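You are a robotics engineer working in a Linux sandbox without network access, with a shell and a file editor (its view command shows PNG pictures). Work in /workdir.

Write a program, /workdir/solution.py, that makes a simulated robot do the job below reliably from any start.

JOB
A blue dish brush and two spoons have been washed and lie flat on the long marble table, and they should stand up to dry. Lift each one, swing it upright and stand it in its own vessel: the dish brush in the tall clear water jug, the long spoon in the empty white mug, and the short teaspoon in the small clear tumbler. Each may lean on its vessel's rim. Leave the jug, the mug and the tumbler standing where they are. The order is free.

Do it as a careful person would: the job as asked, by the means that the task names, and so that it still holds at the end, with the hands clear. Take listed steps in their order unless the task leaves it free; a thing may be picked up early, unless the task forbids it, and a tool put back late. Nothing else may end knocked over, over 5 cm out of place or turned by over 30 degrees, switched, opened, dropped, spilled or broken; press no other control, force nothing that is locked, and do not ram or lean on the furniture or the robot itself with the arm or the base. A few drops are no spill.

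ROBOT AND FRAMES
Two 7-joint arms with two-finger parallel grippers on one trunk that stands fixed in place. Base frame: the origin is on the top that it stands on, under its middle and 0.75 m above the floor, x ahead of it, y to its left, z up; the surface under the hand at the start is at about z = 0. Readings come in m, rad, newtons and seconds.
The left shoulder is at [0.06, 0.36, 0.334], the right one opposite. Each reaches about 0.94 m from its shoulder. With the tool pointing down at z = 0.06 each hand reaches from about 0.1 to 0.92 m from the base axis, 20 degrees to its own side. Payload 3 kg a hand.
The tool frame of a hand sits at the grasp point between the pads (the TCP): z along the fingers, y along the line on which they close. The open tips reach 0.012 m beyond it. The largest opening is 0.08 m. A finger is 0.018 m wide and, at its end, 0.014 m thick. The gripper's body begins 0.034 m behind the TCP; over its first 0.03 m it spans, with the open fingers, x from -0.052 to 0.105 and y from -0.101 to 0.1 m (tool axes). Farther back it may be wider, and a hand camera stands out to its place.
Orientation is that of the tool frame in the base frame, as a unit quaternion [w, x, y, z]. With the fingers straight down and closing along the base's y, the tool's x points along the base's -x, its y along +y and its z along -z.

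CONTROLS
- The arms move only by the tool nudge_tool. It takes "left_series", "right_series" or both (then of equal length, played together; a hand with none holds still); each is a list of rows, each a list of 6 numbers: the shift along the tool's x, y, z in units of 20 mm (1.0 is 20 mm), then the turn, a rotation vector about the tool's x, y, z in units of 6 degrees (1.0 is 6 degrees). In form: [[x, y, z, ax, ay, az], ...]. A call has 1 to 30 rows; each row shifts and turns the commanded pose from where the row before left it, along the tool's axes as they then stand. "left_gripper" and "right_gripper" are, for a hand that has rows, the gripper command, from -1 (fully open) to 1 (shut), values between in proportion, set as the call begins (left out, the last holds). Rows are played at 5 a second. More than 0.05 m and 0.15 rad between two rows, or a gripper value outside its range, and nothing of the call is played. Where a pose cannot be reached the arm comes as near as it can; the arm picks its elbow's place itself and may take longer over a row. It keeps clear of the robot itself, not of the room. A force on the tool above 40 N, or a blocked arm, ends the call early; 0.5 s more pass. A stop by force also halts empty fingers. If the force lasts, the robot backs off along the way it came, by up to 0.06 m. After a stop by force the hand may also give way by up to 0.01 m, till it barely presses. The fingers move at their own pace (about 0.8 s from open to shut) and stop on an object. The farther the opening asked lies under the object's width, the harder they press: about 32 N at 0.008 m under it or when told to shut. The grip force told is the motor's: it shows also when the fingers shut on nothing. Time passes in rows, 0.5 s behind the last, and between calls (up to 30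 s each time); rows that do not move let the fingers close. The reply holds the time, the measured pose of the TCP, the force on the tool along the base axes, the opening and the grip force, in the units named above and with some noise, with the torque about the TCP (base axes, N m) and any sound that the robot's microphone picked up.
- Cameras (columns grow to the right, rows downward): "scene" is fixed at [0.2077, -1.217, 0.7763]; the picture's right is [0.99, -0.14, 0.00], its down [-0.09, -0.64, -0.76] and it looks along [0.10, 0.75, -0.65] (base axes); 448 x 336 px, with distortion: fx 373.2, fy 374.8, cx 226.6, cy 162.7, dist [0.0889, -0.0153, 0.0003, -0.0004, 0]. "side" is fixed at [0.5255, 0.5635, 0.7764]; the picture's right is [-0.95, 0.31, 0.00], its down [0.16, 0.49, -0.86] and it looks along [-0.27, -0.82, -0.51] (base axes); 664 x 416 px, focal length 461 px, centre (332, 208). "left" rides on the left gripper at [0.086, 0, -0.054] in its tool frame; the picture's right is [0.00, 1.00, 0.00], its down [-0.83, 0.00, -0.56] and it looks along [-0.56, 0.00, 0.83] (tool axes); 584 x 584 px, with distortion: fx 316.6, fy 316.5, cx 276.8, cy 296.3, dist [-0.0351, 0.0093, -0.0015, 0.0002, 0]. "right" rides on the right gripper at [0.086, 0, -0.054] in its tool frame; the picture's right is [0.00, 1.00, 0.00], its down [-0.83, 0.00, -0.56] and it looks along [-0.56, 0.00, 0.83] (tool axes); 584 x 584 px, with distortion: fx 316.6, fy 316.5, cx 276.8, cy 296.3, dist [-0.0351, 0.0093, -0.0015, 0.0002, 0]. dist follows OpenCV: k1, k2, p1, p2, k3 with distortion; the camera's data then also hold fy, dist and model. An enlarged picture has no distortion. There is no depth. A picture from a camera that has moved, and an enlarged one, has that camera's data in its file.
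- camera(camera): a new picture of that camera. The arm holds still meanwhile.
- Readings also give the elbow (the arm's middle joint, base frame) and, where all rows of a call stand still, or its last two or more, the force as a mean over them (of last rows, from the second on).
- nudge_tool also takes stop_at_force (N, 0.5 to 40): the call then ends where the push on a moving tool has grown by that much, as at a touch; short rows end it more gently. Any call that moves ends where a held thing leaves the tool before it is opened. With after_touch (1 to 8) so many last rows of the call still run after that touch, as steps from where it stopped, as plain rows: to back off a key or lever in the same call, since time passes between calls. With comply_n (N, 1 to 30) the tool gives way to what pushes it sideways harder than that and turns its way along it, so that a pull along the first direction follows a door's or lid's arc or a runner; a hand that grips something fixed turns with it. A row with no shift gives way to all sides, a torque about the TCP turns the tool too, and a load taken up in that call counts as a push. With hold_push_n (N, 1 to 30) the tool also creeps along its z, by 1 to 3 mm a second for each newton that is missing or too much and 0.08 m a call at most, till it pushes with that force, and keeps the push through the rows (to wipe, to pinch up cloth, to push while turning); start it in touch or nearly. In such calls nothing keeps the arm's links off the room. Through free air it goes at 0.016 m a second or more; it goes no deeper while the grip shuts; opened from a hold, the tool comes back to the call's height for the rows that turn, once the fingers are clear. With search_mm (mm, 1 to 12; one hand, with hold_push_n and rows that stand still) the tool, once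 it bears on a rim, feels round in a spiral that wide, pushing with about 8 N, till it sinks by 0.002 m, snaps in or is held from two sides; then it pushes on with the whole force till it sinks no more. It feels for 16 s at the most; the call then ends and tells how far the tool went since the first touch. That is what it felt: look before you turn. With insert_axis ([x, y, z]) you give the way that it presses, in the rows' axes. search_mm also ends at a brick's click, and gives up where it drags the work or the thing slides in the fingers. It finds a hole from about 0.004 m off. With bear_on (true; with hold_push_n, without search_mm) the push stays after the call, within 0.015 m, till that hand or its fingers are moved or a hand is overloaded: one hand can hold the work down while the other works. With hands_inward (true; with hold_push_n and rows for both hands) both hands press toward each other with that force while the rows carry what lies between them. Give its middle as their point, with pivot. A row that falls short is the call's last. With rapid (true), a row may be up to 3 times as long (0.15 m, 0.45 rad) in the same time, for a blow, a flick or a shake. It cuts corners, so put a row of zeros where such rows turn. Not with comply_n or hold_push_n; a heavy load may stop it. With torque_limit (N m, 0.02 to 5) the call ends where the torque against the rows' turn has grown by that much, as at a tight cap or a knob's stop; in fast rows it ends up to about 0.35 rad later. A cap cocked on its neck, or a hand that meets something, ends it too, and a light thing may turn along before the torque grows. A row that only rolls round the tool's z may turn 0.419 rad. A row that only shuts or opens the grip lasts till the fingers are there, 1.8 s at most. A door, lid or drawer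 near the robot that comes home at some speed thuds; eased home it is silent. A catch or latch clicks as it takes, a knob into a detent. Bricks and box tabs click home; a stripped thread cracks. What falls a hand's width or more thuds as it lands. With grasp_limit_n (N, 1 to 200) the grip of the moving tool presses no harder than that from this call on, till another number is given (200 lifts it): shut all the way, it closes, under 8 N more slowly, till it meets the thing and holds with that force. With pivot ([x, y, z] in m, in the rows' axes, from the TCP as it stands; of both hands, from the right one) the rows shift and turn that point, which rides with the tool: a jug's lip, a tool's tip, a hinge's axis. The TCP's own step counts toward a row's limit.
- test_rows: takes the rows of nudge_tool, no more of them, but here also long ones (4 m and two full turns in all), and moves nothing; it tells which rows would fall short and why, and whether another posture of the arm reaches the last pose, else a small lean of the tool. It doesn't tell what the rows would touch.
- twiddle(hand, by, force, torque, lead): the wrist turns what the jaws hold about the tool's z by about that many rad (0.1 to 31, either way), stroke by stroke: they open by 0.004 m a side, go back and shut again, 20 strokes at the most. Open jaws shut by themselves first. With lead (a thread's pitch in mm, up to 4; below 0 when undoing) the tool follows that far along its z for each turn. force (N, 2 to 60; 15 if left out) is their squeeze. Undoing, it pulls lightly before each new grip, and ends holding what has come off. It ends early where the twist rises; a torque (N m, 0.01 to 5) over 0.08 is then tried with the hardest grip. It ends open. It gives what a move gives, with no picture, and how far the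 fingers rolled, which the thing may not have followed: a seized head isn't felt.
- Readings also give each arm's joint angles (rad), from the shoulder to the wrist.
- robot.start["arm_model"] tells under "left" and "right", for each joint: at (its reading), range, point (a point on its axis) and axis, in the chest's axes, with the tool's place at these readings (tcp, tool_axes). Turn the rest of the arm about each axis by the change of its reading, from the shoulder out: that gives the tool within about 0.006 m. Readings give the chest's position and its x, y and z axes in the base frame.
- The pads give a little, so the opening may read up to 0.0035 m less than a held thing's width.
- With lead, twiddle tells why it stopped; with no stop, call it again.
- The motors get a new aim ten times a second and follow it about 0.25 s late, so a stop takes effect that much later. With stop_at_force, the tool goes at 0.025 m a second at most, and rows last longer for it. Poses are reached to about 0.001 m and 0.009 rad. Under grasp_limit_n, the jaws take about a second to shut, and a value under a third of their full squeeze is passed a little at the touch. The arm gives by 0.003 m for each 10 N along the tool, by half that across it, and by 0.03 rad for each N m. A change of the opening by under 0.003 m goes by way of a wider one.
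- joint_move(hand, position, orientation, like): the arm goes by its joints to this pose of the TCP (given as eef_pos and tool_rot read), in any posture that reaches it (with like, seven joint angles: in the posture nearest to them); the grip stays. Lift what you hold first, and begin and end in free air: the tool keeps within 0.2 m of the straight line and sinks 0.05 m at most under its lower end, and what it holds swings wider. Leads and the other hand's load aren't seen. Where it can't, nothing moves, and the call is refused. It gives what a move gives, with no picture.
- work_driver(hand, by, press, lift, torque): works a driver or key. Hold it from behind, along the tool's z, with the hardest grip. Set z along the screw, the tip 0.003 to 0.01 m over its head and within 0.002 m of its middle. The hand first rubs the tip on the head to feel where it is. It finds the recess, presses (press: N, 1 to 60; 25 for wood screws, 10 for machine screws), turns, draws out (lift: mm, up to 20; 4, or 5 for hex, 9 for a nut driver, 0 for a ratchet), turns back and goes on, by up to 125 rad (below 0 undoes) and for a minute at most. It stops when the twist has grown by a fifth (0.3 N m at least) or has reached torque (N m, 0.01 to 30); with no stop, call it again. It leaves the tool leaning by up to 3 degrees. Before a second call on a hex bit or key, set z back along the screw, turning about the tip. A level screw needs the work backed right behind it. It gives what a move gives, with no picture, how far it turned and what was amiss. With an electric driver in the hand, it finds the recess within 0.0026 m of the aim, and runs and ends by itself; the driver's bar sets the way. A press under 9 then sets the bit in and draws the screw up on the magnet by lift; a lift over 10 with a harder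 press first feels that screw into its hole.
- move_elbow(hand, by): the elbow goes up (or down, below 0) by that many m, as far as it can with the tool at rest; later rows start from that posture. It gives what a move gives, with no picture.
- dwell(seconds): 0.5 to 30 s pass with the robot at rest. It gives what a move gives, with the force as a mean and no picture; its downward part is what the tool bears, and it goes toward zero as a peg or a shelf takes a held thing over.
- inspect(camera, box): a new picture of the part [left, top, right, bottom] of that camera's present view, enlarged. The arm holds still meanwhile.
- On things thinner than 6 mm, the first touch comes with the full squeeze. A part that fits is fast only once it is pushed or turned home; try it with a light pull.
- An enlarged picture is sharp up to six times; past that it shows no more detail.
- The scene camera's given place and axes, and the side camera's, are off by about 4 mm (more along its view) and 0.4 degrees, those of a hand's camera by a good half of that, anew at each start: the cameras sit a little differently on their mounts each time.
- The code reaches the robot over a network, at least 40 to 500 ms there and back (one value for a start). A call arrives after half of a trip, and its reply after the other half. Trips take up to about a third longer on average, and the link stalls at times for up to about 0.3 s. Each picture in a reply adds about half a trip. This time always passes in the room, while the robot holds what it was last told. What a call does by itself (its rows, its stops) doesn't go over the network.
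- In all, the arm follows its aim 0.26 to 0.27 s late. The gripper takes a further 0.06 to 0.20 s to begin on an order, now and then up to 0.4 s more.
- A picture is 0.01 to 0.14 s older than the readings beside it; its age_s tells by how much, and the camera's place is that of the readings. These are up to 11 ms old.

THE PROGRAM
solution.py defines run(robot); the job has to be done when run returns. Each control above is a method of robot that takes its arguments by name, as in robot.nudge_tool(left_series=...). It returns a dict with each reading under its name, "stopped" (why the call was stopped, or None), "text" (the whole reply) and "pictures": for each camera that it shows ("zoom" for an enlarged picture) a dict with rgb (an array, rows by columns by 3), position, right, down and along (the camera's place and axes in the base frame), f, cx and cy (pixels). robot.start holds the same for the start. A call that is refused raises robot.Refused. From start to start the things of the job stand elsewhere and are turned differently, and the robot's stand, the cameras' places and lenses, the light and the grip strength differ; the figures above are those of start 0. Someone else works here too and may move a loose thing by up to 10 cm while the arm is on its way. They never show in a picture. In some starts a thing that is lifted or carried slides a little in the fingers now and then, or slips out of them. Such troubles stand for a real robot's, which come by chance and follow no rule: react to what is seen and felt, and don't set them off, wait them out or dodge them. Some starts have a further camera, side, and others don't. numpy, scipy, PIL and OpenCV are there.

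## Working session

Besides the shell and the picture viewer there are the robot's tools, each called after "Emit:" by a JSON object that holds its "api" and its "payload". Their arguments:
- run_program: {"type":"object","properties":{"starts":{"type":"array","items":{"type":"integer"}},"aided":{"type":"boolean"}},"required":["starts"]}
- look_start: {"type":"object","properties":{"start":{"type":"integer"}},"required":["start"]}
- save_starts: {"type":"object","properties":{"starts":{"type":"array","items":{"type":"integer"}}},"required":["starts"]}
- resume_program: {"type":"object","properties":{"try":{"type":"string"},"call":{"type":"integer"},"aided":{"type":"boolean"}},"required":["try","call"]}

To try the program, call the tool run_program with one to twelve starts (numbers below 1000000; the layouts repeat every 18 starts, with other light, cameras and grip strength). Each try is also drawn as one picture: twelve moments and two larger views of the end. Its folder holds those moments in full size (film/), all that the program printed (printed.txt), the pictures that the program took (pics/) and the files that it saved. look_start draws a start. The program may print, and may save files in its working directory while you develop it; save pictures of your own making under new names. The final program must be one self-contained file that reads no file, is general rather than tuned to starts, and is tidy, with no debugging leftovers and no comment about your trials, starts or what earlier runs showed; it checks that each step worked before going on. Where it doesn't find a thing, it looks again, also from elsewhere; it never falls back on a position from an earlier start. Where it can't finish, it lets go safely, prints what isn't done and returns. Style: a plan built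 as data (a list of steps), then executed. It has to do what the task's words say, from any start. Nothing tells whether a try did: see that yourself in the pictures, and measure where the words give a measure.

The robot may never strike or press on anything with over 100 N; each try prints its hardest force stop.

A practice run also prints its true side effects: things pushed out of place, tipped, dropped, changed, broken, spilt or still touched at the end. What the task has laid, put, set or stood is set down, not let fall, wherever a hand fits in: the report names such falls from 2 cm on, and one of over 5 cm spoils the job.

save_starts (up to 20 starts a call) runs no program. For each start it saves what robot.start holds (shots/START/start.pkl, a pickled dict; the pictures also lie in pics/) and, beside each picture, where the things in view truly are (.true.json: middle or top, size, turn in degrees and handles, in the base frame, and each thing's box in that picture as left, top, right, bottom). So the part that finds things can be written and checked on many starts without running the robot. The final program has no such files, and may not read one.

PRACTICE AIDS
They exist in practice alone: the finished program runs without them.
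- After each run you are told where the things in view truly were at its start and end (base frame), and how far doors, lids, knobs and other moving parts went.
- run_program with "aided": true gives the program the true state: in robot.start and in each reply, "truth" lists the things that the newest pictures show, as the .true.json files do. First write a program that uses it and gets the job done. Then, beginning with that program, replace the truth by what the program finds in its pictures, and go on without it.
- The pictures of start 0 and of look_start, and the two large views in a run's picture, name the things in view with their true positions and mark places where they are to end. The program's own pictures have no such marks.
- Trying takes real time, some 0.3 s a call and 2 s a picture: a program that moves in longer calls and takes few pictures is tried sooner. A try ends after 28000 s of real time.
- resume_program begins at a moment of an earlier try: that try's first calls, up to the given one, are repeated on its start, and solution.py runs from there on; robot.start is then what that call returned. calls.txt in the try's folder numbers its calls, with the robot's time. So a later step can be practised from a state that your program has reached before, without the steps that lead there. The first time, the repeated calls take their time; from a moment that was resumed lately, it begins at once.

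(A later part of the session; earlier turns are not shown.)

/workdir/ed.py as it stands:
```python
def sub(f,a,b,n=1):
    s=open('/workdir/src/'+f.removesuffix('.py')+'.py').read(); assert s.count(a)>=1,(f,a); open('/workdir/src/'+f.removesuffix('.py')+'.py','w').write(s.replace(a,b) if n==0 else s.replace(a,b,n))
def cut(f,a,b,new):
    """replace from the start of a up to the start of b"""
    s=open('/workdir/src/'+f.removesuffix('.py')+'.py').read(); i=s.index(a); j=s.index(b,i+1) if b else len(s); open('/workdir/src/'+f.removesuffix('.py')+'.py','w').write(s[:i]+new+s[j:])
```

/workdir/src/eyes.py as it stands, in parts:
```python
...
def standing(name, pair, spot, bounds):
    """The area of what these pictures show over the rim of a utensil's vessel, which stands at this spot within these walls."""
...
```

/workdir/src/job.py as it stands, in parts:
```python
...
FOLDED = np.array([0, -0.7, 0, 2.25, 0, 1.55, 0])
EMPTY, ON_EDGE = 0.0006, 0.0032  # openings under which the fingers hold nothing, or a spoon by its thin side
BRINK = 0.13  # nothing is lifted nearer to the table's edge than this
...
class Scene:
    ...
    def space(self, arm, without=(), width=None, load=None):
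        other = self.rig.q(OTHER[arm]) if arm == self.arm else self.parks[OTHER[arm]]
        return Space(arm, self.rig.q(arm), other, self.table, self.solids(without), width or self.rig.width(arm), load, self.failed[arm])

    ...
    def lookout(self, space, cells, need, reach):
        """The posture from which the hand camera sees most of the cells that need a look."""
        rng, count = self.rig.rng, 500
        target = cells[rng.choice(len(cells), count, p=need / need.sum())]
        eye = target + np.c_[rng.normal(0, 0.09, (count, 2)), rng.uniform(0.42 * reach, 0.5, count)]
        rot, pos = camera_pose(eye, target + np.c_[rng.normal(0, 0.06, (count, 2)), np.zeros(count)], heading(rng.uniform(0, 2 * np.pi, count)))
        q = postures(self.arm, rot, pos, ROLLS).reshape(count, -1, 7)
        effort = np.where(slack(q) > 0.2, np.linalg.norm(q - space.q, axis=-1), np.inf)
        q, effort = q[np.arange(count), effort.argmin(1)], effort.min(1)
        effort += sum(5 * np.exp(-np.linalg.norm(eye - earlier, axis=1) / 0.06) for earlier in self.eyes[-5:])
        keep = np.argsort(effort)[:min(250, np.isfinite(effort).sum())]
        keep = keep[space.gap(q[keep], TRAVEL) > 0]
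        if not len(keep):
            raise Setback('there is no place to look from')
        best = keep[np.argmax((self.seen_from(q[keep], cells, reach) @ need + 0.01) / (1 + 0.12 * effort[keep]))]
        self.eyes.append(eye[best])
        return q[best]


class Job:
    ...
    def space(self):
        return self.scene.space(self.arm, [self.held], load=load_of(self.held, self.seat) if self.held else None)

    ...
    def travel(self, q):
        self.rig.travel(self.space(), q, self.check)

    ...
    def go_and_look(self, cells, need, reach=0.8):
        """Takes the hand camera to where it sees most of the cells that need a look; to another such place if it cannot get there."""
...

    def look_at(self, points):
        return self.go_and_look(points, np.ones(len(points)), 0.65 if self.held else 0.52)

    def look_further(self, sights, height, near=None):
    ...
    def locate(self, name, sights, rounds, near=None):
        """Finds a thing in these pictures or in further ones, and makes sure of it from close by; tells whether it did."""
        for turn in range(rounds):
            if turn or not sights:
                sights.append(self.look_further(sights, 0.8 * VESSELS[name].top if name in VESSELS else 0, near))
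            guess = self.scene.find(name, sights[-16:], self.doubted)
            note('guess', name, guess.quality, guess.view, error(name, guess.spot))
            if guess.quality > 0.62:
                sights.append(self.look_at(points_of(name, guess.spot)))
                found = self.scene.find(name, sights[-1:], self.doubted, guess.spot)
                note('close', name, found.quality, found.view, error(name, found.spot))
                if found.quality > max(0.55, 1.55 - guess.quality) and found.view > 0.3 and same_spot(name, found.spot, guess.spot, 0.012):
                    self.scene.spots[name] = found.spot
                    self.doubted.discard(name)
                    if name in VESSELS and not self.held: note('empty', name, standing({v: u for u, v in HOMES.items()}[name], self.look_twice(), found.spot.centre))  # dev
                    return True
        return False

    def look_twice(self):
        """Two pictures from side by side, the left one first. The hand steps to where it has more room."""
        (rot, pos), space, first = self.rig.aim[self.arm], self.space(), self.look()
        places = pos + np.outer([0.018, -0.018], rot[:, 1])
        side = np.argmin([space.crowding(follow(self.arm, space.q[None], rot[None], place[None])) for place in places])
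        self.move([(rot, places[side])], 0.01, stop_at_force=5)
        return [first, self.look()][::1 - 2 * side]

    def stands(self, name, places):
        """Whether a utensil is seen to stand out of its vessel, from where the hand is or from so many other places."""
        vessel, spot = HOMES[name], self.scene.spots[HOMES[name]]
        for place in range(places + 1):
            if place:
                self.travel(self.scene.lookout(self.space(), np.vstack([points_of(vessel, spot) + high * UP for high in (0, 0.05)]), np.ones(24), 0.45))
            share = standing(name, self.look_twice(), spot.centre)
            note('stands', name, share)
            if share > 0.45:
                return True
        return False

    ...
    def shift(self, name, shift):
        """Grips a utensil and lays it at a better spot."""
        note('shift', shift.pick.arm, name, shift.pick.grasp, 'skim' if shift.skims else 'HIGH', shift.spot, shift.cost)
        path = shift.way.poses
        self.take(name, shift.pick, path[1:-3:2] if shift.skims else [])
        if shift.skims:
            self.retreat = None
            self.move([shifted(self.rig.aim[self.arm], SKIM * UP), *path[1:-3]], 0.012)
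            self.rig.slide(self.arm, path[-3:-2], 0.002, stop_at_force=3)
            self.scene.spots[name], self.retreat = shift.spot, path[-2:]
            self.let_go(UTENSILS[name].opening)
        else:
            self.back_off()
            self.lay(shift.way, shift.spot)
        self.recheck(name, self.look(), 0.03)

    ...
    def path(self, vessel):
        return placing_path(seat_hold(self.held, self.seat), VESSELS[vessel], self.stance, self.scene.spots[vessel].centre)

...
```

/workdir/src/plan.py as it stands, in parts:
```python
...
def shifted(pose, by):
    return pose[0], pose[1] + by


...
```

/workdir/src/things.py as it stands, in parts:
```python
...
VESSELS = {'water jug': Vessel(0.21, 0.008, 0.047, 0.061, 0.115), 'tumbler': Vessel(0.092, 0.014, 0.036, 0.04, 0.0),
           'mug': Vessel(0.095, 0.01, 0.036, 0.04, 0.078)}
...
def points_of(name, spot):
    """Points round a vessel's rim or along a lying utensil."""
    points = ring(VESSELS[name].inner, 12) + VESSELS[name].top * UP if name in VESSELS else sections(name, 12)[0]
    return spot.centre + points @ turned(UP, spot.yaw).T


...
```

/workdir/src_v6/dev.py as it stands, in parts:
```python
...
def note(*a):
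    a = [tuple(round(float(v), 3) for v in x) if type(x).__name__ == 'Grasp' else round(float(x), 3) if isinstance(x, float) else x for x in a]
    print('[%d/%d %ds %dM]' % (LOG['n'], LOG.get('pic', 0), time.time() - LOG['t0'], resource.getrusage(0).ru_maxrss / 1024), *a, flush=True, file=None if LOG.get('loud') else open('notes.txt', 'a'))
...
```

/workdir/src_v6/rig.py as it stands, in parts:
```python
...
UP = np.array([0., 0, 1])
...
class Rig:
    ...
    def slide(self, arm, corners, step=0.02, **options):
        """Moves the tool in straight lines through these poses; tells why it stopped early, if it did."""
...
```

```bash
cd /workdir; cat src/sight.py src/shapes.py src/eyes.py
```

```text
# ---------------------------------------------------------------- pictures of the table
def pedestal(y):
    """Clouds of points whose outlines cover an arm's fixed foot."""
    plate = np.array([(x, side * half, z) for x, half in ((-0.154, 0.06), (-0.09, 0.095), (0.045, 0.095), (0.072, 0.05))
                      for side in (-1, 1) for z in (0, 0.02)])
    hump = np.array([(-0.15, side * 0.05, z) for side in (-1, 1) for z in (0.0, 0.07)])
    column = ring(0.062, 12)
    return [cloud + [0.06, y, 0] for cloud in (plate, np.vstack([hump, column, column + 0.14 * UP]), np.vstack([column, column + 0.26 * UP]))]


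FIXTURES = pedestal(-0.36) + pedestal(0.36) + [np.vstack([ring(0.046, 14), ring(0.046, 14) + 0.04 * UP]),
                                               np.vstack([ring(0.022, 8), ring(0.022, 8) + 0.09 * UP]),
                                               np.array([(x, y, z) for x in (-0.128, 0.08) for y in (-0.034, 0.034) for z in (0.07, 0.105)])]
BASES = np.array([(x, y, z, r) for y in (-0.36, 0.36) for x, z, r in ((0.06, 0.05, 0.07), (0.06, 0.14, 0.062), (-0.02, 0.05, 0.07))]
                 + [(*p, r) for a, b, r in MAST for p in np.linspace(a, b, int(np.linalg.norm(np.subtract(a, b)) / r / 1.2) + 1)])


def edge_layers(colours, blur):
    """Lightness, blueness, and the way that sharp edges run (as cosine and sine of twice their normal's angle, fading where they are faint)."""
    x, y = (cv2.Sobel(colours, -1, k, 1 - k, scale=1 / 8) for k in (1, 0))
    cos, sin, strength = (cv2.GaussianBlur(part.mean(-1), (0, 0), blur) for part in (x * x - y * y, 2 * x * y, x * x + y * y))
    soft = cv2.GaussianBlur(colours, (0, 0), 0.85 * blur - 0.5)
    return np.dstack([soft.mean(-1), soft[..., 2] - soft[..., 0], cos / (strength + 0.02 ** 2), sin / (strength + 0.02 ** 2)])


def lookup(layer, pixels):
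    """The values of a picture's layer at these places; zero outside."""
    flat = np.pad(pixels.reshape(-1, 2).astype(np.float32), ((0, -(pixels.size // 2) % 1024), (0, 0))).reshape(-1, 1024, 2)
    values = cv2.remap(layer, flat, None, cv2.INTER_LINEAR)
    return values.reshape(-1, *layer.shape[2:])[:pixels.size // 2].reshape(pixels.shape[:-1] + layer.shape[2:])


class Sight(View):
    """A picture, in shades that do not depend on the light, with the parts that the robot hides."""

    def __init__(self, picture, camera, state):
        super().__init__(picture)
        self.hand = compose((self.axes, self.eye), inverse((CAMERA_AXES, CAMERA_PLACE)))
        self.frame = np.zeros(self.rgb.shape[:2], np.uint8)
        self.frame[4:int(len(self.rgb) * (0.905 if camera in OTHER else 0.99)), 4:-4] = 1
        self.shown, self.layers = self.frame * (1 - self.robot_outline(camera, state)), {}

    def colours(self, blur=0.0):
        return np.log(cv2.GaussianBlur(self.rgb.astype(np.float32), (0, 0), np.hypot(blur, 0.7)) + 6)

    def tint(self):
        """Red against green and green against blue, nought on the marble."""
        colours = self.colours(1.0)
        light, tint = colours.mean(-1), colours[..., :2] - colours[..., 1:]
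        usable = tint[(light > np.median(light)) & (self.rgb.max(-1) < 250)]
        return tint - np.median(usable[usable.sum(1) < np.percentile(usable.sum(1), 45)], 0)

    def robot_outline(self, camera, state):
        mask = np.zeros(self.rgb.shape[:2], np.uint8)
        clouds = list(FIXTURES)
        balls = [np.c_[np.linspace(*MAST[0][:2], 60), np.full(60, 0.021)]]
        for arm in OTHER:
            q, width = state[arm + '_joint angles'], state[arm + '_grip_width']
            parts = BALLS[BALLS[:, 0] < 6] if arm == camera else np.vstack([BALLS, finger_balls(width)])
            balls.append(np.c_[ball_places(arm, q, parts)[0], parts[:, 4] + 0.006])
            if arm == camera:
                rot, pos = self.hand
                for levels in (((0.013, 0, 0.016), (-0.013, 0, 0.018)), ((-0.012, 0.006, 0.018), (-0.036, 0.012, 0.032))):
                    clouds += [pos + np.array([(x, side * (width / 2 + y), z) for z, *ys in levels for y in ys for x in (-0.011, 0.011)]) @ rot.T
                               for side in (-1, 1)]
        balls, (rows, columns) = np.vstack(balls), mask.shape
        rays = unit(self.rays(grid_of((1.5, 1.5), (columns, rows), 4)[..., :2]))
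        far = np.linalg.norm(balls[:, :3] - self.eye, axis=1)
        off = np.arccos(np.clip(rays @ unit(balls[:, :3] - self.eye).T, -1, 1)) - np.arcsin(np.minimum(balls[:, 3] / far, 1))
        mask[cv2.resize(off.min(1).reshape(len(range(2, rows + 1, 4)), -1), (columns, rows)) < 0] = 1
        for cloud in clouds:
            ahead = cloud[(cloud - self.eye) @ self.axes[:, 2] > 0.01]
            if len(ahead) > 2:
                cv2.fillConvexPoly(mask, cv2.convexHull(self.project(ahead).round().astype(np.int32)), 1)
        return mask

    def hide(self, outline):
        corners = [self.project(outline).round().astype(np.int32)]
        cv2.polylines(cv2.fillPoly(self.shown, corners, 0), corners, True, 0, 12)

    def sample(self, layer, points):
        return lookup(layer, self.project(points))

    def across(self, starts, ends):
        """Where pieces of edge appear, and their normals: outward, if the inside is on their left."""
        first, second = self.project(starts), self.project(ends)
        return (first + second) / 2, unit(second - first)[..., ::-1] * [-1, 1]

    def cues(self, starts, ends):
        """For pieces of edge: where they appear, and how the picture there agrees with each cue. From close by, sharpness tells more than shade."""
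        middle, normal = self.across(starts, ends)
        blur = 3 - np.digitize(np.median(np.linalg.norm(starts[::8] - self.eye, axis=-1)), [0.125, 0.2])
        if blur not in self.layers:
            self.layers[blur] = (4096 * edge_layers(self.colours(), blur)).astype(np.int16)
        inner, on, outer = (lookup(self.layers[blur], middle + side * 2 * blur * normal) / 4096 for side in (-1, 0, 1))
        aligned = on[..., 2] * (2 * normal[..., 0] ** 2 - 1) + on[..., 3] * 2 * normal.prod(-1)
        step, line = outer[..., 0] - inner[..., 0], np.minimum(inner[..., 0], outer[..., 0]) - on[..., 0]
        faint, dark, line, blue = np.tanh([step / 0.1, step / 0.4, line / 0.15, (inner[..., 1] - outer[..., 1]) / 0.25])
        return middle, np.stack([aligned, faint, dark + 0.35 * (blur - 1) * (aligned - dark), line, blue], -1)

    def nearest_edges(self, middle, normal):
        """The sharpest change of colour close to each of these places, to a fraction of a pixel."""
        steps = np.arange(-4, 4.1, 0.25)
        profiles = lookup(np.exp(self.colours()), middle[:, None] + steps[:, None] * normal[:, None])
        change = np.linalg.norm(profiles[:, 4:] - profiles[:, :-4], axis=-1) * np.exp(-(steps[2:-2] / 4) ** 2)
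        peak = np.maximum(change - 0.7 * change.max(1, keepdims=True), 0) + 1e-6
        return middle + (peak @ steps[2:-2] / peak.sum(1))[:, None] * normal


def well_seen(ray, reach):
    """How well something on the table shows at the end of this ray: best from near and from above."""
    far = np.linalg.norm(ray, axis=-1)
    return np.clip(2.7 * (1 - far / reach), 0, 1) * np.clip(4 * (-ray[..., 2] / far - 0.6), 0, 1)


def grid_of(low, high, step, height=0.0):
    x, y = np.meshgrid(np.arange(low[0], high[0], step), np.arange(low[1], high[1], step))
    return np.stack([x, y, np.full_like(x, height)], -1)


def find_table(sights):
    """Lays the table's outline where the pictures show most marble inside it and least round it."""
    step = 0.01
    cells = grid_of((-0.9, -1.5), (0.9, 1.5), step)
    votes, weights = 0, 0.3
    for sight in sights:
        marble = np.clip((0.28 - np.linalg.norm(sight.tint(), axis=-1)) / 0.08, -1, 1)
        weight = sight.sample(sight.shown, cells) * (sight.eye[2] / np.linalg.norm(cells - sight.eye, axis=-1)) ** 2
        votes, weights = votes + weight * sight.sample(marble, cells), weights + weight
    evidence = (votes / weights).astype(np.float32)
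    size = np.round(2 * Table.HALF / step).astype(int)
    inside, around = (cv2.boxFilter(evidence, -1, tuple(size + rim), normalize=False, borderType=cv2.BORDER_CONSTANT) for rim in (1, 17))
    score = 2 * inside - around
    score[(np.abs(cells[..., :2]) > Table.HALF - [0.05, 0.4]).any(-1)] = -np.inf
    return Table(cells.reshape(-1, 3)[score.argmax()])


def find_boxes(sights, table):
    """Solids for the boxes: where every picture shows the orange of their lids at a lid's height."""
    step, top = 0.005, 0.09
    cells = grid_of(table.centre[:2] - Table.HALF, table.centre[:2] + Table.HALF, step, top)
    votes, weights = 0, 0.2
    for sight in sights:
        orange = (sight.tint() > [0.12, 0.3]).all(-1).astype(np.float32)
        weight = sight.sample(sight.shown, cells) * ((sight.eye[2] - top) / np.linalg.norm(cells - sight.eye, axis=-1)) ** 3
        votes, weights = votes + weight * sight.sample(orange, cells), weights + weight
    lids = cv2.morphologyEx((votes > 0.62 * weights).astype(np.uint8), cv2.MORPH_OPEN, np.ones((4, 4)))
    solids = []
    for outline in cv2.findContours(lids, cv2.RETR_EXTERNAL, cv2.CHAIN_APPROX_SIMPLE)[0]:
        centre, size, angle = cv2.minAreaRect(outline)
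        if min(size) * step > 0.11:
            solids.append(block(cells[0, 0, :2] + step * np.array(centre), top + 0.004, 0, step * (np.array(size) + 1) / 2, np.radians(angle)))
    return solids




# ---------------------------------------------------------------- how the things look
# Kinds of edge, as mixtures of the cues: runs this way, faintly darker inside, much darker inside, dark line, bluer inside.
STEEL, BLUE, GLASS, SHADED, GLAZE = np.array([(0.55, 0, 0.45, 0, 0), (0.45, 0, 0.1, 0, 0.45), (0.45, 0, 0, 0.55, 0), (0.55, 0.45, 0, 0, 0), (0.8, -0.2, 0, 0, 0)])
# Rings that show on a vessel: radius, height, kind, and how far a spout stands out opposite the handle.
RINGS = {'water jug': ((0.049, 0.209, GLASS, 0.013), (0.0475, 0.0, SHADED, 0)), 'tumbler': ((0.039, 0.091, GLASS, 0), (0.0262, 0.003, GLASS, 0)),
         'mug': ((0.0345, 0.093, SHADED, 0), (0.04, 0.093, GLAZE, 0))}
# How well a thing agrees with its edges in a clear picture.
CLEAR = {'water jug': 0.7, 'tumbler': 0.72, 'mug': 0.75, 'dish brush': 0.8, 'spoon': 0.66, 'teaspoon': 0.66}


def edges_of(name, eyes):
    """The starts, ends and kinds of the pieces of a thing's edges, as seen from each of these points of its own frame."""
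    if name in VESSELS:
        angle = np.linspace(0, 2 * np.pi, 33)
        spout = np.exp(-((angle[:, None] - np.pi) / 0.34) ** 2)
        rings = np.array([(radius + out * spout) * heading(angle) + height * UP for radius, height, _, out in RINGS[name]])
        return rings[:, :-1].reshape(1, -1, 3), rings[:, 1:].reshape(1, -1, 3), np.repeat([ring[2] for ring in RINGS[name]], 32, 0)
    spine = UTENSILS[name].spine
    x, wide, middle, thick, waist = np.insert(spine, range(1, len(spine)), (spine[1:] + spine[:-1]) / 2, 0).T
    line = np.c_[x, 0 * x, waist]
    right = unit(np.cross(np.gradient(line, axis=0), eyes[:, None] - line))
    sides = []
    for out in (right, -right):
        radii = np.stack(np.broadcast_arrays(0, wide, np.abs(middle + np.sign(out[..., 2]) * thick - waist)), -1)
        sides.append(line + radii * unit(radii * out))
    corners = np.concatenate([sides[0], sides[1][:, ::-1]], 1)
    return corners, np.roll(corners, -1, 1), np.tile(BLUE if name == 'dish brush' else STEEL, (corners.shape[1], 1))


def edges_at(sight, name, rot, pos):
    """The edges of a thing in each of these poses, in the base frame."""
    starts, ends, kinds = edges_of(name, ((sight.eye - pos)[:, None] @ rot)[:, 0])
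    return *(points @ np.swapaxes(rot, 1, 2) + pos[:, None] for points in (starts, ends)), kinds


def agreement(sight, name, rot, pos, mask=None):
    """For each of these poses of a thing: how much the picture speaks for it, and the share of its edges that are in view."""
    starts, ends, kinds = edges_at(sight, name, rot, pos)
    middle, cues = sight.cues(starts, ends)
    scores, shown = dot(cues, kinds), lookup(sight.shown if mask is None else mask, middle)
    if name in UTENSILS:
        opposite = np.roll(np.arange(len(kinds))[::-1], -1)
        scores, shown = scores - 0.8 * np.maximum(scores - scores[:, opposite], 0), shown * shown[:, opposite]
    return (scores * shown).mean(1), shown.mean(1)


def climb(merit, start, spread, rng, rounds, count):
    """The values round these with the highest merit, and that merit."""
    cloud = start + spread * np.vstack([0 * start, rng.normal(size=(3 * count, len(start)))])
    for shrink in 0.3 * 0.75 ** np.arange(rounds):
        merits = merit(cloud)
        order = np.argsort(-merits)[:count // 6]
        elite = cloud[order]
        parents = np.tile(elite, (5, 1))
        steps = rng.uniform(-0.5, 0.5, (len(parents), 1)) * (rng.permutation(parents) - parents) + shrink * spread * rng.normal(size=parents.shape)
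        cloud = np.vstack([elite, parents + steps])
    return elite[0], merits[order[0]]


# ---------------------------------------------------------------- finding the things
# quality: how well the edges that are in view agree, one in a clear picture; view: how much was in view, one for a whole and near sight.
Match = namedtuple('Match', 'quality view spot')
CELL = 0.003


def flat_edges(name, sights, cells):
    """The pictures laid on one level: the way that edges run there, the way in which it gets lighter or less blue, and what is in view."""
    total, weights = np.zeros((*cells.shape[:2], 5), np.float32), np.full((*cells.shape[:2], 1), 0.02, np.float32)
    for sight in sights:
        far = np.linalg.norm(cells - sight.eye, axis=-1)
        weight = sight.sample(sight.shown, cells) * (0.3 * (sight.eye[2] - cells[..., 2]) / np.maximum(far, 0.3) / far) ** 2
        if weight.any():
            blur = 0.35 * CELL * sight.focal[0] / np.average(far, weights=weight)
            layers = edge_layers(sight.sample(sight.colours(blur), cells), 1)
            shade = -layers[..., 1] if name == 'dish brush' else layers[..., 0]
            slope = np.dstack([cv2.Sobel(shade, -1, k, 1 - k, scale=1 / 8) for k in (1, 0)])
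            slope /= np.sqrt(dot(slope, slope) + (0.1 if name in UTENSILS else 0.03) ** 2)[..., None]
            total += weight[..., None] * np.dstack([layers[..., 2:], slope, np.ones_like(shade)])
            weights += weight[..., None]
    return total / weights


def likely_spots(name, sights, low, high, free, count):
    """The spots within these bounds where the pictures, laid flat, are most like a thing's outline from above."""
    starts, ends, kinds = (part.reshape(-1, part.shape[-1]) for part in edges_of(name, 10 * UP[None]))
    reach, levels = int(np.linalg.norm(starts[:, :2], axis=1).max() / CELL) + 2, np.round(starts[:, 2] / 0.08)
    cells = grid_of(low - reach * CELL, high + reach * CELL, CELL)
    yaws = np.radians(np.arange(0, 360, {'mug': 360, 'tumbler': 360, 'water jug': 20}.get(name, 6)))
    sums = np.zeros((len(yaws), 2, *np.subtract(cells.shape[:2], 2 * reach)), np.float32)
    for which in levels == np.unique(levels)[:, None]:
        layers = flat_edges(name, sights, cells + starts[which, 2].mean() * UP) * free(cells)[..., None]
        for k, rot in enumerate(turned(UP, yaws)):
            (x, y, _), (column, row, _) = unit((ends - starts) @ rot.T).T, np.round((starts + ends) / 2 @ rot.T / CELL + reach).astype(int).T
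            mixes = np.c_[y * y - x * x, -2 * x * y, y, -x] * np.repeat(np.c_[kinds[:, 0], kinds[:, [1, 2, 4]].sum(1)], 2, 1)
            outline = np.zeros((2 * reach + 1, 2 * reach + 1, 5), np.float32)
            np.add.at(outline, (row[which], column[which]), np.c_[mixes, np.ones(len(x))][which])
            sums[k] += [cv2.matchTemplate(layers[..., part], outline[..., part], cv2.TM_CCORR) for part in (slice(4), 4)]
    scores, cells = sums[:, 0] / (sums[:, 1] + 0.2 * len(starts)), cells[reach:-reach, reach:-reach]
    best, yaws, spots = scores.max(0), yaws[scores.argmax(0)], []
    while len(spots) < count and best.max() > 0.05:
        at = np.unravel_index(best.argmax(), best.shape)
        spots.append(Spot(cells[at], yaws[at]))
        best[(np.linalg.norm(cells - cells[at], axis=-1) < 0.02) & (np.cos(yaws - yaws[at]) > 0.9)] = 0
    return spots


def match(name, sights, spot, rng, rounds):
    """Fits a thing to each picture near this spot, as each camera is a little off, and takes the mean."""
    def rate(sight, values):
        return agreement(sight, name, *compose((turned(UP, values[:, 3]), values[:, :3]), resting(name, spot.lie)))

    def merit(values):
        score, share = rate(sight, values)
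        return score - 0.25 * share - 0.004 * (((values - start) / spread) ** 2).sum(1)

    start, spread = np.r_[spot.centre, spot.yaw], np.array([0.003, 0.003, 0.0015, {'water jug': 0.15}.get(name, 0.035)])
    fits = [(0, 0.1, start)]
    for sight in sights:
        if rate(sight, start[None])[1][0] > 0.05:
            values = climb(merit, start, spread, rng, rounds, 12 + 12 * rounds)[0]
            near = 0.35 / max(np.linalg.norm(sight.eye - spot.centre), 0.25)
            fits.append((*(near * part[0] for part in rate(sight, values[None])), values))
    scores, views, values = zip(*fits)
    x, y, _, yaw = np.average(values, 0, np.maximum(scores, 1e-3) ** 2)
    return Match(sum(scores) / sum(views) / CLEAR[name], sum(views), Spot(np.array([x, y, 0]), yaw, spot.lie))


def same_spot(name, first, second, tolerance):
    return np.linalg.norm(first.centre - second.centre) < tolerance and (name in VESSELS or np.cos(first.yaw - second.yaw) > 0.985)


def find(name, sights, low, high, free, rng, last=None):
    """The best match of a thing within these bounds, on the part of the table that is free for it; in doubt, where it last was."""
    def promise(found):
        stays = last is not None and same_spot(name, found.spot, last, 0.008) and found.spot.lie == last.lie
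        return (found.quality - 0.55 - 0.08 * bool(found.spot.lie) + 0.18 * stays) * found.view

    spots = likely_spots(name, sights, low, high, free, 20 if (high - low).max() > 0.15 else 5)
    spots = [spot for spot in spots if free(points_of(name, spot)).mean() > 0.7]
    rough = [found.spot for found in sorted((match(name, sights, spot, rng, 1) for spot in spots), key=promise)[-4:]]
    fine = [match(name, sights, spot, rng, 5) for spot in rough + [last] * bool(last)]
    if fine and name in UTENSILS:
        spot = max(fine, key=promise).spot
        fine += [match(name, sights, spot._replace(lie=lie), rng, 5) for lie in UTENSILS[name].lies]
    return max(fine, key=promise, default=Match(0, 0, last))


def surface_points(first, second):
    """The places of the upright edges that two pictures from side by side both show, and the area that each stands for."""
    focal, base = 300, second.eye - first.eye
    down = unit(np.cross(first.axes[:, 2], base))
    rays = grid_of((-1.2, -0.9), (0.9, 0.8), 1 / focal, 1) @ np.c_[unit(base), down, np.cross(unit(base), down)].T
    views = [sight.sample(sight.colours() - sight.colours().mean(), sight.eye + rays) for sight in (first, second)]
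    shift = cv2.StereoSGBM_create(0, 96, 7, 300, 2000, 1, 31, 20, 60, 1).compute(*np.clip(90 * np.array(views) + 150, 0, 255).astype(np.uint8)) / 16
    across, along = (np.abs(cv2.Sobel(views[0], -1, k, 1 - k, scale=1 / 8)).max(-1) for k in (1, 0))
    good = (shift > 4) & (across > np.maximum(0.02, 0.6 * along)) & (first.sample(first.shown, first.eye + rays) > 0)
    pixel = np.linalg.norm(base) / shift[good]
    return first.eye + rays[good] * focal * pixel[:, None], pixel ** 2


def standing(name, pair, spot, bounds):
    """The area of what these pictures show over the rim of a utensil's vessel, which stands at this spot within these walls."""
    vessel, (points, areas) = VESSELS[HOMES[name]], surface_points(*pair)
    rim = edges_at(pair[0], HOMES[name], *(part[None] for part in lying(spot)))[0][0, :32]
    off_rim = np.min([rod_distance(pair[0].project(points), *pair[0].project(ends)) for ends in zip(rim, np.roll(rim, 1, 0))], 0) > 9
    out, high = np.linalg.norm((points - spot.centre)[:, :2], axis=1) - vessel.inner, points[:, 2] - vessel.top
    over = (high > 0.006) & (out < 0.012 + 0.8 * high) & (points[:, 2] < vessel.floor + length_of(name) + 0.005)
    return areas[over & off_rim & (np.minimum(points - bounds[0], bounds[1] - points)[:, :2].min(1) > 0.025)].sum()


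def seat_seen(name, sights, width, old, rng):
    """How a utensil sits in the hand that took these pictures, with this opening, and how well they agree with that."""
    def seat_at(values):
        back, pitch, roll, skew, x, y = values.T
        return Seat(back, pitch, roll, skew, old.pivot + np.stack([x * np.cos(pitch), y, -x * np.sin(pitch)], -1))

    def poses_at(values, sight):
        rot, pos = seated(name, seat_at(values))
        return sight.hand[0] @ rot, sight.hand[1] + pos @ sight.hand[0].T

    def rate(values):
        return np.mean([agreement(sight, name, *poses_at(values, sight), sight.frame) for sight in sights], 0)

    def merit(values):
        score, share = rate(values)
        return score - 0.45 * CLEAR[name] * share - 0.004 * (((values - start) / spread) ** 2).sum(1) - (np.abs(values[:, 1] - old.pitch) > 1.4)

    def outline(values, sight):
        return sight.across(*(part[0] for part in edges_at(sight, name, *poses_at(values[None], sight))[:2]))

    def misses(values):
        middle, normal = outline(values, sights[0])
        return np.r_[np.ravel(dot(middle - edges, normal) * lookup(sights[0].frame, edges)), (values - start) / spread]

    spread, fits = np.array([0.006, 0.4, 0.04 if name == 'dish brush' else 0.2, 0.025, 0.002, 0.002]), []
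    points, wide, thick = section(name, old.back + np.array([-0.008, 0.008]))
    for turn in range(4):
        roll = (round(old.roll / (np.pi / 2)) + turn) % 4 * np.pi / 2
        start = np.array([old.back, old.pitch - 0.1, roll, np.sin(roll) * np.diff(points[:, 2])[0] / 0.016, 0, 0])
        misfit = abs(np.log(2 * np.hypot(wide * np.cos(roll), thick * np.sin(roll)).mean() / (width + 0.0012)))
        if misfit < 0.6:
            values, best = climb(merit, start, spread, rng, 12, 480)
            fits.append((best - 0.1 * misfit - 0.02 * bool(turn), values, start))
    if not fits:
        return old, 0
    _, values, start = max(fits, key=lambda fit: fit[0])
    for _ in range(3):
        edges = np.array([sight.nearest_edges(*outline(values, sight)) for sight in sights])
        values = least_squares(misses, values, x_scale=spread, loss='soft_l1', f_scale=0.7).x
    score, share = rate(values[None])
    return seat_at(values * [1, 1, 1, 1, 0, 0]), score[0] / (share[0] + 0.05) / CLEAR[name]
```

```bash
cd /workdir; cat ed.py; cat p35.py; echo ------; cat mock.py; cat nt.sh; cat keep.sh
```

```text
def sub(f,a,b,n=1):
    s=open('/workdir/src/'+f.removesuffix('.py')+'.py').read(); assert s.count(a)>=1,(f,a); open('/workdir/src/'+f.removesuffix('.py')+'.py','w').write(s.replace(a,b) if n==0 else s.replace(a,b,n))
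def cut(f,a,b,new):
    """replace from the start of a up to the start of b"""
    s=open('/workdir/src/'+f.removesuffix('.py')+'.py').read(); i=s.index(a); j=s.index(b,i+1) if b else len(s); open('/workdir/src/'+f.removesuffix('.py')+'.py','w').write(s[:i]+new+s[j:])
from p0 import *
# seat fits on all held-spoon pictures; error of the tip along the utensil's own axes via truth
res=[]
for d in [d for d in ALL if d[:3]>='028'][int(sys.argv[1])::2]:
    S=pickle.load(open(f'data/{d}/sights.pkl','rb')); prev=None
    for i,s in enumerate(S):
        if s['camera'] not in OTHER or s['task'] in(None,'dish brush') or not({'lift','bring'}&set(s['why'][:3])) or 'take' in s['why'][:3] or 'go_and_look' in s['why']: continue
        name=s['task']; w=s['state'][s['camera']+'_grip_width']; t=s['truth'][name]
        if not 0.0005<w<0.013 or t['centre'][2]<0.06: continue
        if w>0.003 and sys.argv[2]=='r': continue
        s['picture']['rgb']=cv2.imread(f'data/{d}/s{i:03d}.png')[...,::-1].copy(); v=Sight(s['picture'],s['camera'],s['state'])
        R,p=v.hand; c=R.T@(t['centre']-p); L=length_of(name); back=min(UTENSILS[name].grips,key=lambda b:abs(L/2-b-np.linalg.norm(c))); 
        if abs(np.degrees(np.arctan2(c[0],c[2]))-45)>35: continue
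        seat,q=seat_seen(name,[v],w,seat_of(name,lifting_grasps(name)[0]._replace(back=back)),rng); P=seated(name,seat)
        a=P[0][:,0]; e=(P[1]+P[0]@[0,0,.009*L/.189]-c); 
        res.append((d[4:]+':%d'%i,name,w,q,*(1000*np.array([e@a,e[1],e@np.cross(a,[0,1,0])])),np.degrees(seat.roll)))
pickle.dump(res,open('/tmp/r%s.pkl'%sys.argv[1],'wb'))
------
import os; os.environ['OMP_NUM_THREADS']=os.environ['OPENBLAS_NUM_THREADS']='1'
from lay import *
import sys,time,io,contextlib,traceback
G=src('kin','cam','body','rig','things','plan','room','sight','shapes','eyes','dev','job','main'); globals().update(G)
TY={0:-.08,1:-.18,2:.03,3:.22,4:.27,5:.12,6:-.18,7:.02,8:.12,9:.13,10:.22,11:.23,12:-.08,13:.02,14:.12,15:-.08,16:-.18,17:-.08}
class Mock:
    class Refused(Exception): pass
    def __init__(s,k,seed=None):
        s.start=start(k); s.st={a:b for a,b in s.start.items() if a not in('pictures','text')}; s.W=layout(G,k)[0]; s.held=None; s.n=0; s.calls={}; s.done={}
        w=WALL.get(k,0.67); s.table=Table([w-0.38*np.sign(w),TY[k]])
        if seed is not None:
            rng=np.random.default_rng(seed*100+k)
            for n in rng.choice(list(s.W),2,replace=False):
                for _ in range(200):
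                    sp=Spot(s.W[n].centre+heading(rng.uniform(0,7))*rng.uniform(0.04,0.1),s.W[n].yaw+rng.uniform(-.3,.3))
                    pts=np.array([sp.centre+heading(sp.yaw)*p[0] for p in sections(n,9)[0]]) if n in UTENSILS else sp.centre[None]; r=0.02 if n in UTENSILS else VESSELS[n].outer+0.005
                    sol=[x for m in s.W if m!=n for x in solids_of(m,s.W[m])]+Eyes.boxes(None,0,s.table)+[block((0,0),1,0.045),block((.06,.36),1,0.06),block((.06,-.36),1,0.06)]
                    if min(block_distance(pts,x).min() for x in sol)>r and s.table.inset(pts).min()>r: s.W[n]=sp;break
    def setq(s,arm,q):
        R,p=tool_pose(arm,q); s.st[arm+'_joint angles']=list(q); s.st[arm+'_eef_pos']=list(p); s.st[arm+'_tool_rot']=list(np.roll(Rotation.from_matrix(R).as_quat(),1))
    def rep(s,k,stopped=None): s.calls[k]=s.calls.get(k,0)+1; return dict(s.st,stopped=stopped,text='')
    def joint_move(s,hand,position,orientation,like): s.setq(hand,np.array(like)); return s.rep('j')
    def play(s,arm,rows,guard=False):
        q=np.array(s.st[arm+'_joint angles']); R,p=tool_pose(arm,q)
        for r in rows:
            p=p+R@np.array(r[:3])*0.02; R=R@Rotation.from_rotvec(np.array(r[3:])*np.radians(6)).as_matrix()
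            q2=follow(arm,q[None],R[None],p[None])[0]
            if not slack(q2)>0: return q,'short'
            q0,q=q,q2
            if guard==3 and s.held and s.held[2]:
                n,H,_=s.held; T=compose((R,p),inverse(H)); v=HOMES[n]
                if (T[1]+T[0]@section(n,length_of(n))[0])[2]<VESSELS[v].floor-0.0005 and r[2]!=0 and (R@r[:3])[2]<-0.9*np.linalg.norm(r[:3]): return q0,'as much as was asked'
        return q,None
    def test_rows(s,**kw):
        (k,rows),=kw.items(); return {'text':'fall short' if s.play(k[:-7],rows)[1] else ''}
    def nudge_tool(s,**kw):
        arm='left' if 'left_series' in kw else 'right'; g=kw.get(arm+'_gripper'); pose=tool_pose(arm,np.array(s.st[arm+'_joint angles']))
        if g is not None and not (g==1 and s.held):
            s.st[arm+'_grip_width']=0.04*(1-g)
            if g==1:
                for n in UTENSILS:
                    if n not in s.W: continue
                    H=compose(inverse(lying(s.W[n])),pose); pts=sections(n,100)[0]; d=np.linalg.norm(pts-H[1],axis=1)
                    if d.min()<0.034:
                        back=d.argmin()/99*length_of(n); hang=0.012<back<{'spoon':0.066,'teaspoon':0.041,'dish brush':0.033}[n] and 0.6<H[0][0,2]<0.8
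                        a=np.arctan2(H[0][0,1],-H[0][1,1]) if H[0][1,1]<0 else np.arctan2(-H[0][0,1],H[0][1,1]); c=pts[d.argmin()]; T=turned(UP,-a); H=compose((T,c-T@c),H); H=(H[0],H[1]*[1,0,1])
                        s.held=[n,H,None]; s.back=back; s.canhang=hang; s.st[arm+'_grip_width']=0.01
            elif s.held:
                n,H,hung=s.held; T=compose(pose,inverse(H)); s.held=None
                if hung: s.done[n]=T; del s.W[n]
                else: s.W[n]=Spot(T[1]*[1,1,0],np.arctan2(T[0][1,0],T[0][0,0]))
        q,why=s.play(arm,kw[arm+'_series'],kw.get('stop_at_force'))
        if s.st[arm+'_grip_width']>.07 and kw.get('stop_at_force')==3 and len(kw[arm+'_series'])>5: why='as much as was asked'; q=np.array(s.st[arm+'_joint angles'])
        if kw.get('stop_at_force')==15:
            n=min(UTENSILS,key=lambda n:np.linalg.norm(s.W[n].centre-pose[1]) if n in s.W else 9); s.W[n]=s.W[n]._replace(centre=s.W[n].centre+(tool_pose(arm,q)[1]-pose[1])*[1,1,0])
        if kw.get('stop_at_force')==6:
            n=min(['spoon','teaspoon'],key=lambda n:np.linalg.norm(s.W[n].centre-pose[1]) if n in s.W else 9); s.raked=getattr(s,'raked',None) or (n,s.W[n].centre.copy(),pose[1].copy()); d=(tool_pose(arm,q)[1]-s.raked[2])*[1,1,0]
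            s.W[n]=s.W[n]._replace(centre=s.raked[1]+2.1*d)
        else: s.raked=None
        s.setq(arm,q)
        if s.held and not s.held[2] and s.canhang and s.st[arm+'_eef_pos'][2]>0.09:
            s.seat=seat_of(s.held[0],Grasp(0,s.back,np.arcsin(s.held[1][0][0,2]),1,0))
            s.held[1:]=seat_hold(s.held[0],s.seat),True
        return s.rep('n',why if why!='short' else None)
    def camera(s,camera): s.rep('c'); return {'pictures':{camera:None}}
class Eyes:
    def boxes(s,sights,table): return [block(table.place([0.12,-0.02]),0.095,0,(0.116,0.066),np.radians(-93)),block(table.place([0.295,0.05]),0.095,0,(0.116,0.066),np.radians(-88))]
class Blind:
    eye=np.zeros(3)
    shown=None
    def __init__(s,pic,cam,st):
        if cam in OTHER: s.hand=tool_pose(cam,np.array(st[cam+'_joint angles'])); s.axes,s.eye=compose(s.hand,(CAMERA_AXES,CAMERA_PLACE))
    def sample(s,_,c):
        l=(c-s.eye)@s.axes; return (np.abs(l[:,0])<0.8*l[:,2])&(l[:,1]>-0.8*l[:,2])&(l[:,1]<0.3*l[:,2])
    def hide(s,*a): pass
def stub(r):
    G.update(Sight=Blind,find_boxes=lambda s,t:Eyes.boxes(0,0,t),find=lambda n,*a:Match(1,1,r.W.get(n)) if n in r.W else Match(0,0,None),match=lambda n,*a:Match(1,1,r.W.get(n)),standing=lambda n,*a:float(n in r.done),seat_seen=lambda *a:(r.seat,1))
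_route=Space.route
def route(s,a,b,m,l,rng):
    t=time.time(); r=_route(s,a,b,m,l,rng); G['RT'].append(('+' if r else '-')+{0:'a',0.06:'b'}.get(l,'c')+('%d'%(time.time()-t) if time.time()-t>3 else '')); return r
Space.route=route
if __name__=='__main__':
    verbose='-v' in sys.argv
    for a in sys.argv[1:]:
        if a=='-v': continue
        G['RT']=[]; k,*seed=map(int,a.split(':')); r=Mock(k,*seed); stub(r); G['spy']=lambda r:r; G['find_table']=lambda s:r.table; LOG['t0']=t0=time.time(); LOG['loud']=1
        out=io.StringIO()
        with contextlib.redirect_stdout(sys.stdout if verbose else out):
            try: G['run'](r)
            except Exception: print('CRASH',traceback.format_exc()[-150:].replace(chr(10),' '))
        L=out.getvalue().split('\n'); o=out.getvalue()
        print(a,''.join(G['RT']).replace('+a+','++').replace('+a+','++'),'done',len(r.done),r.calls,'%ds'%(time.time()-t0),' | '.join(' '.join(l.split()[3:]).replace('dish brush','brush').split('Spot')[0][:52] for l in L if '] shift' in l or '] drag' in l or '] rake' in l),sorted(set(l.split('] ')[-1] for l in L if 'SETBACK' in l or 'Not done' in l)),o[o.index('CRASH'):] if 'CRASH' in o else '',flush=True)
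#!/bin/bash
# nt.sh RUN_startN ... : compact notes on one line; ALL=1 keeps good checks
for d in "$@"; do echo "== $d $(tail -1 runs/$d/notes.txt | cut -d']' -f1)"; grep -vE '\] (--|table|place|width|floor)|REFUSED' runs/$d/notes.txt | sed -E 's/^\[([0-9]+\/[0-9]+) [^]]*\]/\1/; s/Spot.*//; s/dish //; s/water //; s/(\.[0-9]{2})[0-9]+/\1/g; s/stopped (in row [0-9]+ )?\((left|right) hand\): /\1/; s/; the commanded.*//; s/SETBACK/!!/; s/teaspoon/tsp/; s/ 0\./ ./g' | awk -v all=$ALL '{ if(!all && ($2=="recheck"||$2=="close"||$2=="guess") && $4>0.62 && $6=="e" && $7*$7+$8*$8<64 && ($3=="jug"&&$2!="close" || $9*$9<150)) next; if(!all && ($2=="recheck"||$2=="close"||$2=="guess") && $4>0.7 && $6=="at") next; print}' | cut -c1-${W:-90} | head -${N:-60} | tr '\n' '|'; echo; done
#!/bin/bash
# keep.sh RUN : copy saved pictures of all starts of a run
for d in /workdir/runs/$1_start*; do s=${d##*start}; mkdir -p /workdir/data/$1_$s; cp $d/s[0-9][0-9][0-9].png $d/sights.pkl /workdir/data/$1_$s/ 2>/dev/null; done
```

```bash
cd /workdir; export OMP_NUM_THREADS=1; python3 - <<'E'
from ed import *
sub('job',"""            share = standing(name, self.look_twice(), spot.centre)
            note('stands', name, share)
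            if share > 0.45:
""","""            area = standing(name, self.look_twice(), spot, self.scene.table.bounds)
            note('stands', name, round(area * 1e6))
            if area > 0.00012:
""")
cut('job',"                    if name in VESSELS and not self.held: note('empty'","                    return True\n","")
sub('job',"EMPTY, ON_EDGE = 0.0006","EMPTY, ON_EDGE = 0.0005")
sub('eyes',"misfit = abs(np.log(2 * np.hypot(wide * np.cos(roll), thick * np.sin(roll)).mean() / (width + 0.0012)))","misfit = abs(np.log((2 * np.hypot(wide * np.cos(roll), thick * np.sin(roll)).mean() + 0.001) / (width + 0.002)))")
sub('job',"self.rig.slide(self.arm, path[-3:-2], 0.002, stop_at_force=3)","self.rig.slide(self.arm, [shifted(path[-3], 0.0015 * UP)], 0.002, stop_at_force=3)")
E
cat p35b.py; (python3 p35.py 0 r & python3 p35.py 1 r; wait); python3 p35b.py
```

```text
import pickle,numpy as np
np.set_printoptions(precision=1,suppress=True,linewidth=200)
R=sum((pickle.load(open('/tmp/r%d.pkl'%k,'rb')) for k in(0,1)),[])
for n in('teaspoon','spoon'):
  for rolled in(0,1):
    A=np.array([r[3:] for r in R if r[1]==n and (r[2]<0.003)==rolled])
    if len(A): print(n,rolled,len(A),'q %.2f min %.2f'%(A[:,0].mean(),A[:,0].min()),'mean',A[:,1:4].mean(0),'sd',A[:,1:4].std(0))
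print(' | '.join('%s %.2f %s'%(r[0],r[3],np.round(r[4:])) for r in R if r[2]<0.003))
teaspoon 1 5 q 0.95 min 0.76 mean [0.8 0.5 3.6] sd [1.7 1.3 1.6]
spoon 1 15 q 0.71 min 0.41 mean [ 2.8 -0.5  2.9] sd [4.1 0.9 4. ]
46:43 0.78 [  7.  -2.   4. 276.] | 54:16 1.05 [ 0. -1.  2. 90.] | 54:17 0.89 [ 3. -1.  5. 88.] | 115:49 0.87 [ 10.   0.  14. 276.] | 115:50 0.57 [  7.  -3.   7. 260.] | 45:21 0.98 [ -2.   1.   4. 271.] | 45:22 0.76 [  1.   2.   6. 273.] | 113:25 1.09 [  1.   0.   2. 270.] | 111:20 0.92 [ 3. -0.  4. 88.] | 111:21 0.41 [ 2. -1. -1. 88.] | 111:52 0.76 [-0. -1.  3. 88.] | 111:53 0.71 [ 1. -2.  2. 87.] | 111:56 0.68 [ 7. -1.  2. 84.] | 125:42 0.66 [-3.  0.  1. 87.] | 125:43 0.62 [-1. -0.  1. 86.] | 125:49 1.00 [ -0.   0.  -1. 272.] | 125:50 0.67 [  8.   1.   7. 276.] | 125:51 0.64 [  1.   0.   2. 271.] | 125:53 0.88 [  4.   1.   3. 273.] | 125:54 0.55 [ -3.  -0.  -4. 271.]
```

```bash
cd /workdir; export OMP_NUM_THREADS=1; python3 - <<'E'
from ed import *
sub('job',"""    def look_at(self, points):
        return self.go_and_look(points, np.ones(len(points)), 0.65 if self.held else 0.52)
""","""    def look_at(self, points, reach):
        return self.go_and_look(points, np.ones(len(points)), 0.65 if self.held else reach)
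""")
sub('job',"self.look_at(points_of(name, guess.spot))","self.look_at(points_of(name, guess.spot), (0.52, 0.38)[turn % 2])")
sub('job',"rng.uniform(0.42 * reach, 0.5, count)]","rng.uniform(0.42 * reach, min(0.9 * reach, 0.5), count)]")
sub('job',"""            self.travel(self.scene.lookout(self.space(), np.vstack([points_of(vessel, spot) + high * UP for high in (0, 0.05)]), np.ones(24), 0.45))""","""            self.travel(self.scene.lookout(self.space(), np.vstack([points_of(vessel, spot) + high * UP for high in (0, 0.05)]), np.ones(24), 0.45))""")
E
sed -i 's/standing=lambda n,\*a:float(n in r.done)/standing=lambda n,*a:float(n in r.done)/' mock.py
cat lay.py; cat draw.py; cat tl.py; grep -n "rake" -i src_v6/*.py | cut -c1-220 | head -40
```

```text
from tl import *
WALL={2:-0.57,10:0.57,9:-0.62,11:-0.62}
def layout(G,s):
    T=truth(s); Spot=G['Spot']; h=G['heading']; W={}
    for n,t in T.items():
        if n in G['UTENSILS'] or n in G['VESSELS']:
            a=np.radians(t['yaw']); c=np.array(t['centre'])*[1,1,0]-h(a)*{'water jug':0.025,'mug':0.017}.get(n,0); W[n]=Spot(c,a)
    w=WALL.get(s,0.67)
    b=(np.array([-0.7,-1.3,0]),np.array([w,0.66,0.95])) if w>0 else (np.array([w,-0.66,0]),np.array([0.7,1.3,0.95]))
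    sol=[G['block'](t['centre'],0.095,0,(0.113,0.063),np.radians(t['yaw'])) for n,t in T.items() if n.startswith('bamboo')]
    return W,b,sol
from lay import *
import sys
G=src('kin','cam','body','rig','things','plan','room'); globals().update(G)
TY={0:-.08,1:-.18,2:.03,3:.22,4:.27,5:.12,6:-.18,7:.02,8:.12,9:.13,10:.22,11:.23,12:-.08,13:.02,14:.12,15:-.08,16:-.18,17:-.08}
def draw(k,S=450):
    W,b,sol=layout(G,k); w=WALL.get(k,0.67); t=Table([w-0.38*np.sign(w),TY[k]])
    im=np.full((int(.86*S),int(1.1*S),3),255,np.uint8)
    P=lambda p:tuple(int(v) for v in ((0.35-t.local(np.r_[p[:2],0])[1])*S,(0.43-t.local(np.r_[p[:2],0])[0])*S))
    cv2.rectangle(im,P(t.place(-t.HALF)),P(t.place(t.HALF)),(0,0,0))
    for y in(-.36,.36):
        for x in np.linspace(-.01,.062,5): cv2.circle(im,P(np.array([x,y])),int(.104*S),(255,200,200),-1)
        cv2.circle(im,P(np.array([.06,y])),int(.06*S),(200,0,0))
    cv2.circle(im,P(np.zeros(2)),int(.045*S),(200,0,0)); cv2.line(im,P(np.array([-.1,0])),P(np.array([.06,0])),(200,100,0),int(.06*S))
    for s in [block(t.place([0.12,-0.02]),0.095,0,(0.116,0.066),np.radians(-93)),block(t.place([0.295,0.05]),0.095,0,(0.116,0.066),np.radians(-88))]:
        cv2.polylines(im,[np.array([P(np.r_[s[:2],0]+heading(s[6])*a*s[4]+heading(s[6]+np.pi/2)*b*s[5]) for a,b in((1,1),(1,-1),(-1,-1),(-1,1))])],True,(255,128,0))
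    for n,s in W.items():
        if n in VESSELS:
            v=VESSELS[n]; cv2.circle(im,P(s.centre),int(v.outer*S),(0,150,0),2); cv2.line(im,P(s.centre),P(s.centre+heading(s.yaw)*v.handle),(0,150,0),2); cv2.putText(im,n[0],P(s.centre),0,.5,(0,0,0))
        else:
            p,wd,_=sections(n,40)
            for a,r in zip(p,wd): cv2.circle(im,P(s.centre+heading(s.yaw)*a[0]),max(1,int(r*S)),(0,0,255) if 'brush' in n else (80,80,80),-1)
    cv2.putText(im,str(k),(5,20),0,.7,(0,0,0),2); return im
if __name__=='__main__':
    show(grid([draw(int(k)) for k in sys.argv[1:]],3))
import pickle,json,glob,numpy as np
def truth(s):
    T={}
    for f in sorted(glob.glob(f'/workdir/shots/{s}/pics/*.true.json')):
        for t in json.load(open(f))['things']:
            k=t['name']
            if k in T and np.linalg.norm(np.array(T[k]['centre'])-t['centre'])>0.01: k=k+'2'
            T.setdefault(k,t)
    return T
def start(s): return pickle.load(open(f'/workdir/shots/{s}/start.pkl','rb'))
import cv2,os
np.set_printoptions(precision=3,suppress=True,linewidth=200)
def loadpic(f):
    f=f.replace('.png',''); d=json.load(open(f+'.json')); d['rgb']=cv2.imread(f+'.png')[...,::-1].copy(); return d
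def src(*names):
    g={'cv2':cv2}
    exec('\n'.join(open(f'/workdir/src/{n}.py').read() for n in names),g); return g
def grid(ims,cols,w=None):
    w=w or ims[0].shape[1]
    ims=[cv2.resize(i,(w,i.shape[0]*w//i.shape[1]),interpolation=cv2.INTER_AREA if i.shape[1]>w else cv2.INTER_CUBIC) for i in ims]
    ims=[cv2.cvtColor(i,cv2.COLOR_GRAY2RGB) if i.ndim==2 else i for i in ims]
    h=max(i.shape[0] for i in ims); ims=[np.pad(i,((0,h-i.shape[0]),(0,0),(0,0))) for i in ims]
    while len(ims)%cols: ims.append(ims[0]*0)
    return np.vstack([np.hstack(ims[i:i+cols]) for i in range(0,len(ims),cols)])
def show(im,f='/tmp/a.png'): cv2.imwrite(f,np.ascontiguousarray(im[...,::-1]))
src_v6/job.py:162:        spot, hold = self.spots[name], seat_hold(RAKE, seat)
src_v6/job.py:164:        rakes = [(rake_path(hold, spot, move, *np.radians([turn, slope, roll])), cost + abs(turn) / 25 + (65 - slope) / 15 + abs(roll) / 60)
src_v6/job.py:166:        return next(iter(clear_ways(self.space(self.arm, [name, RAKE], load=load_of(RAKE, seat)), rakes, 2 * CLOSE)), None)
src_v6/job.py:503:    def rake(self, *_):
src_v6/job.py:505:        for name in sorted(self.stuck - {RAKE}):
src_v6/job.py:510:                note('rake', self.arm, name, way.cost, way.poses[2][1], way.poses[2][0][2], way.poses[-2][1] - way.poses[2][1])
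src_v6/job.py:593:            self.let_go(max(self.rig.width(self.arm), min(self.rig.width(self.arm) + 0.024, UTENSILS[RAKE].opening)))
src_v6/plan.py:116:def rake_path(hold, spot, move, turn, slope, roll):
src_v6/plan.py:119:    head, wide, thick = section(RAKE, 0.9 * length_of(RAKE))
src_v6/things.py:22:RAKE = 'dish brush'
```

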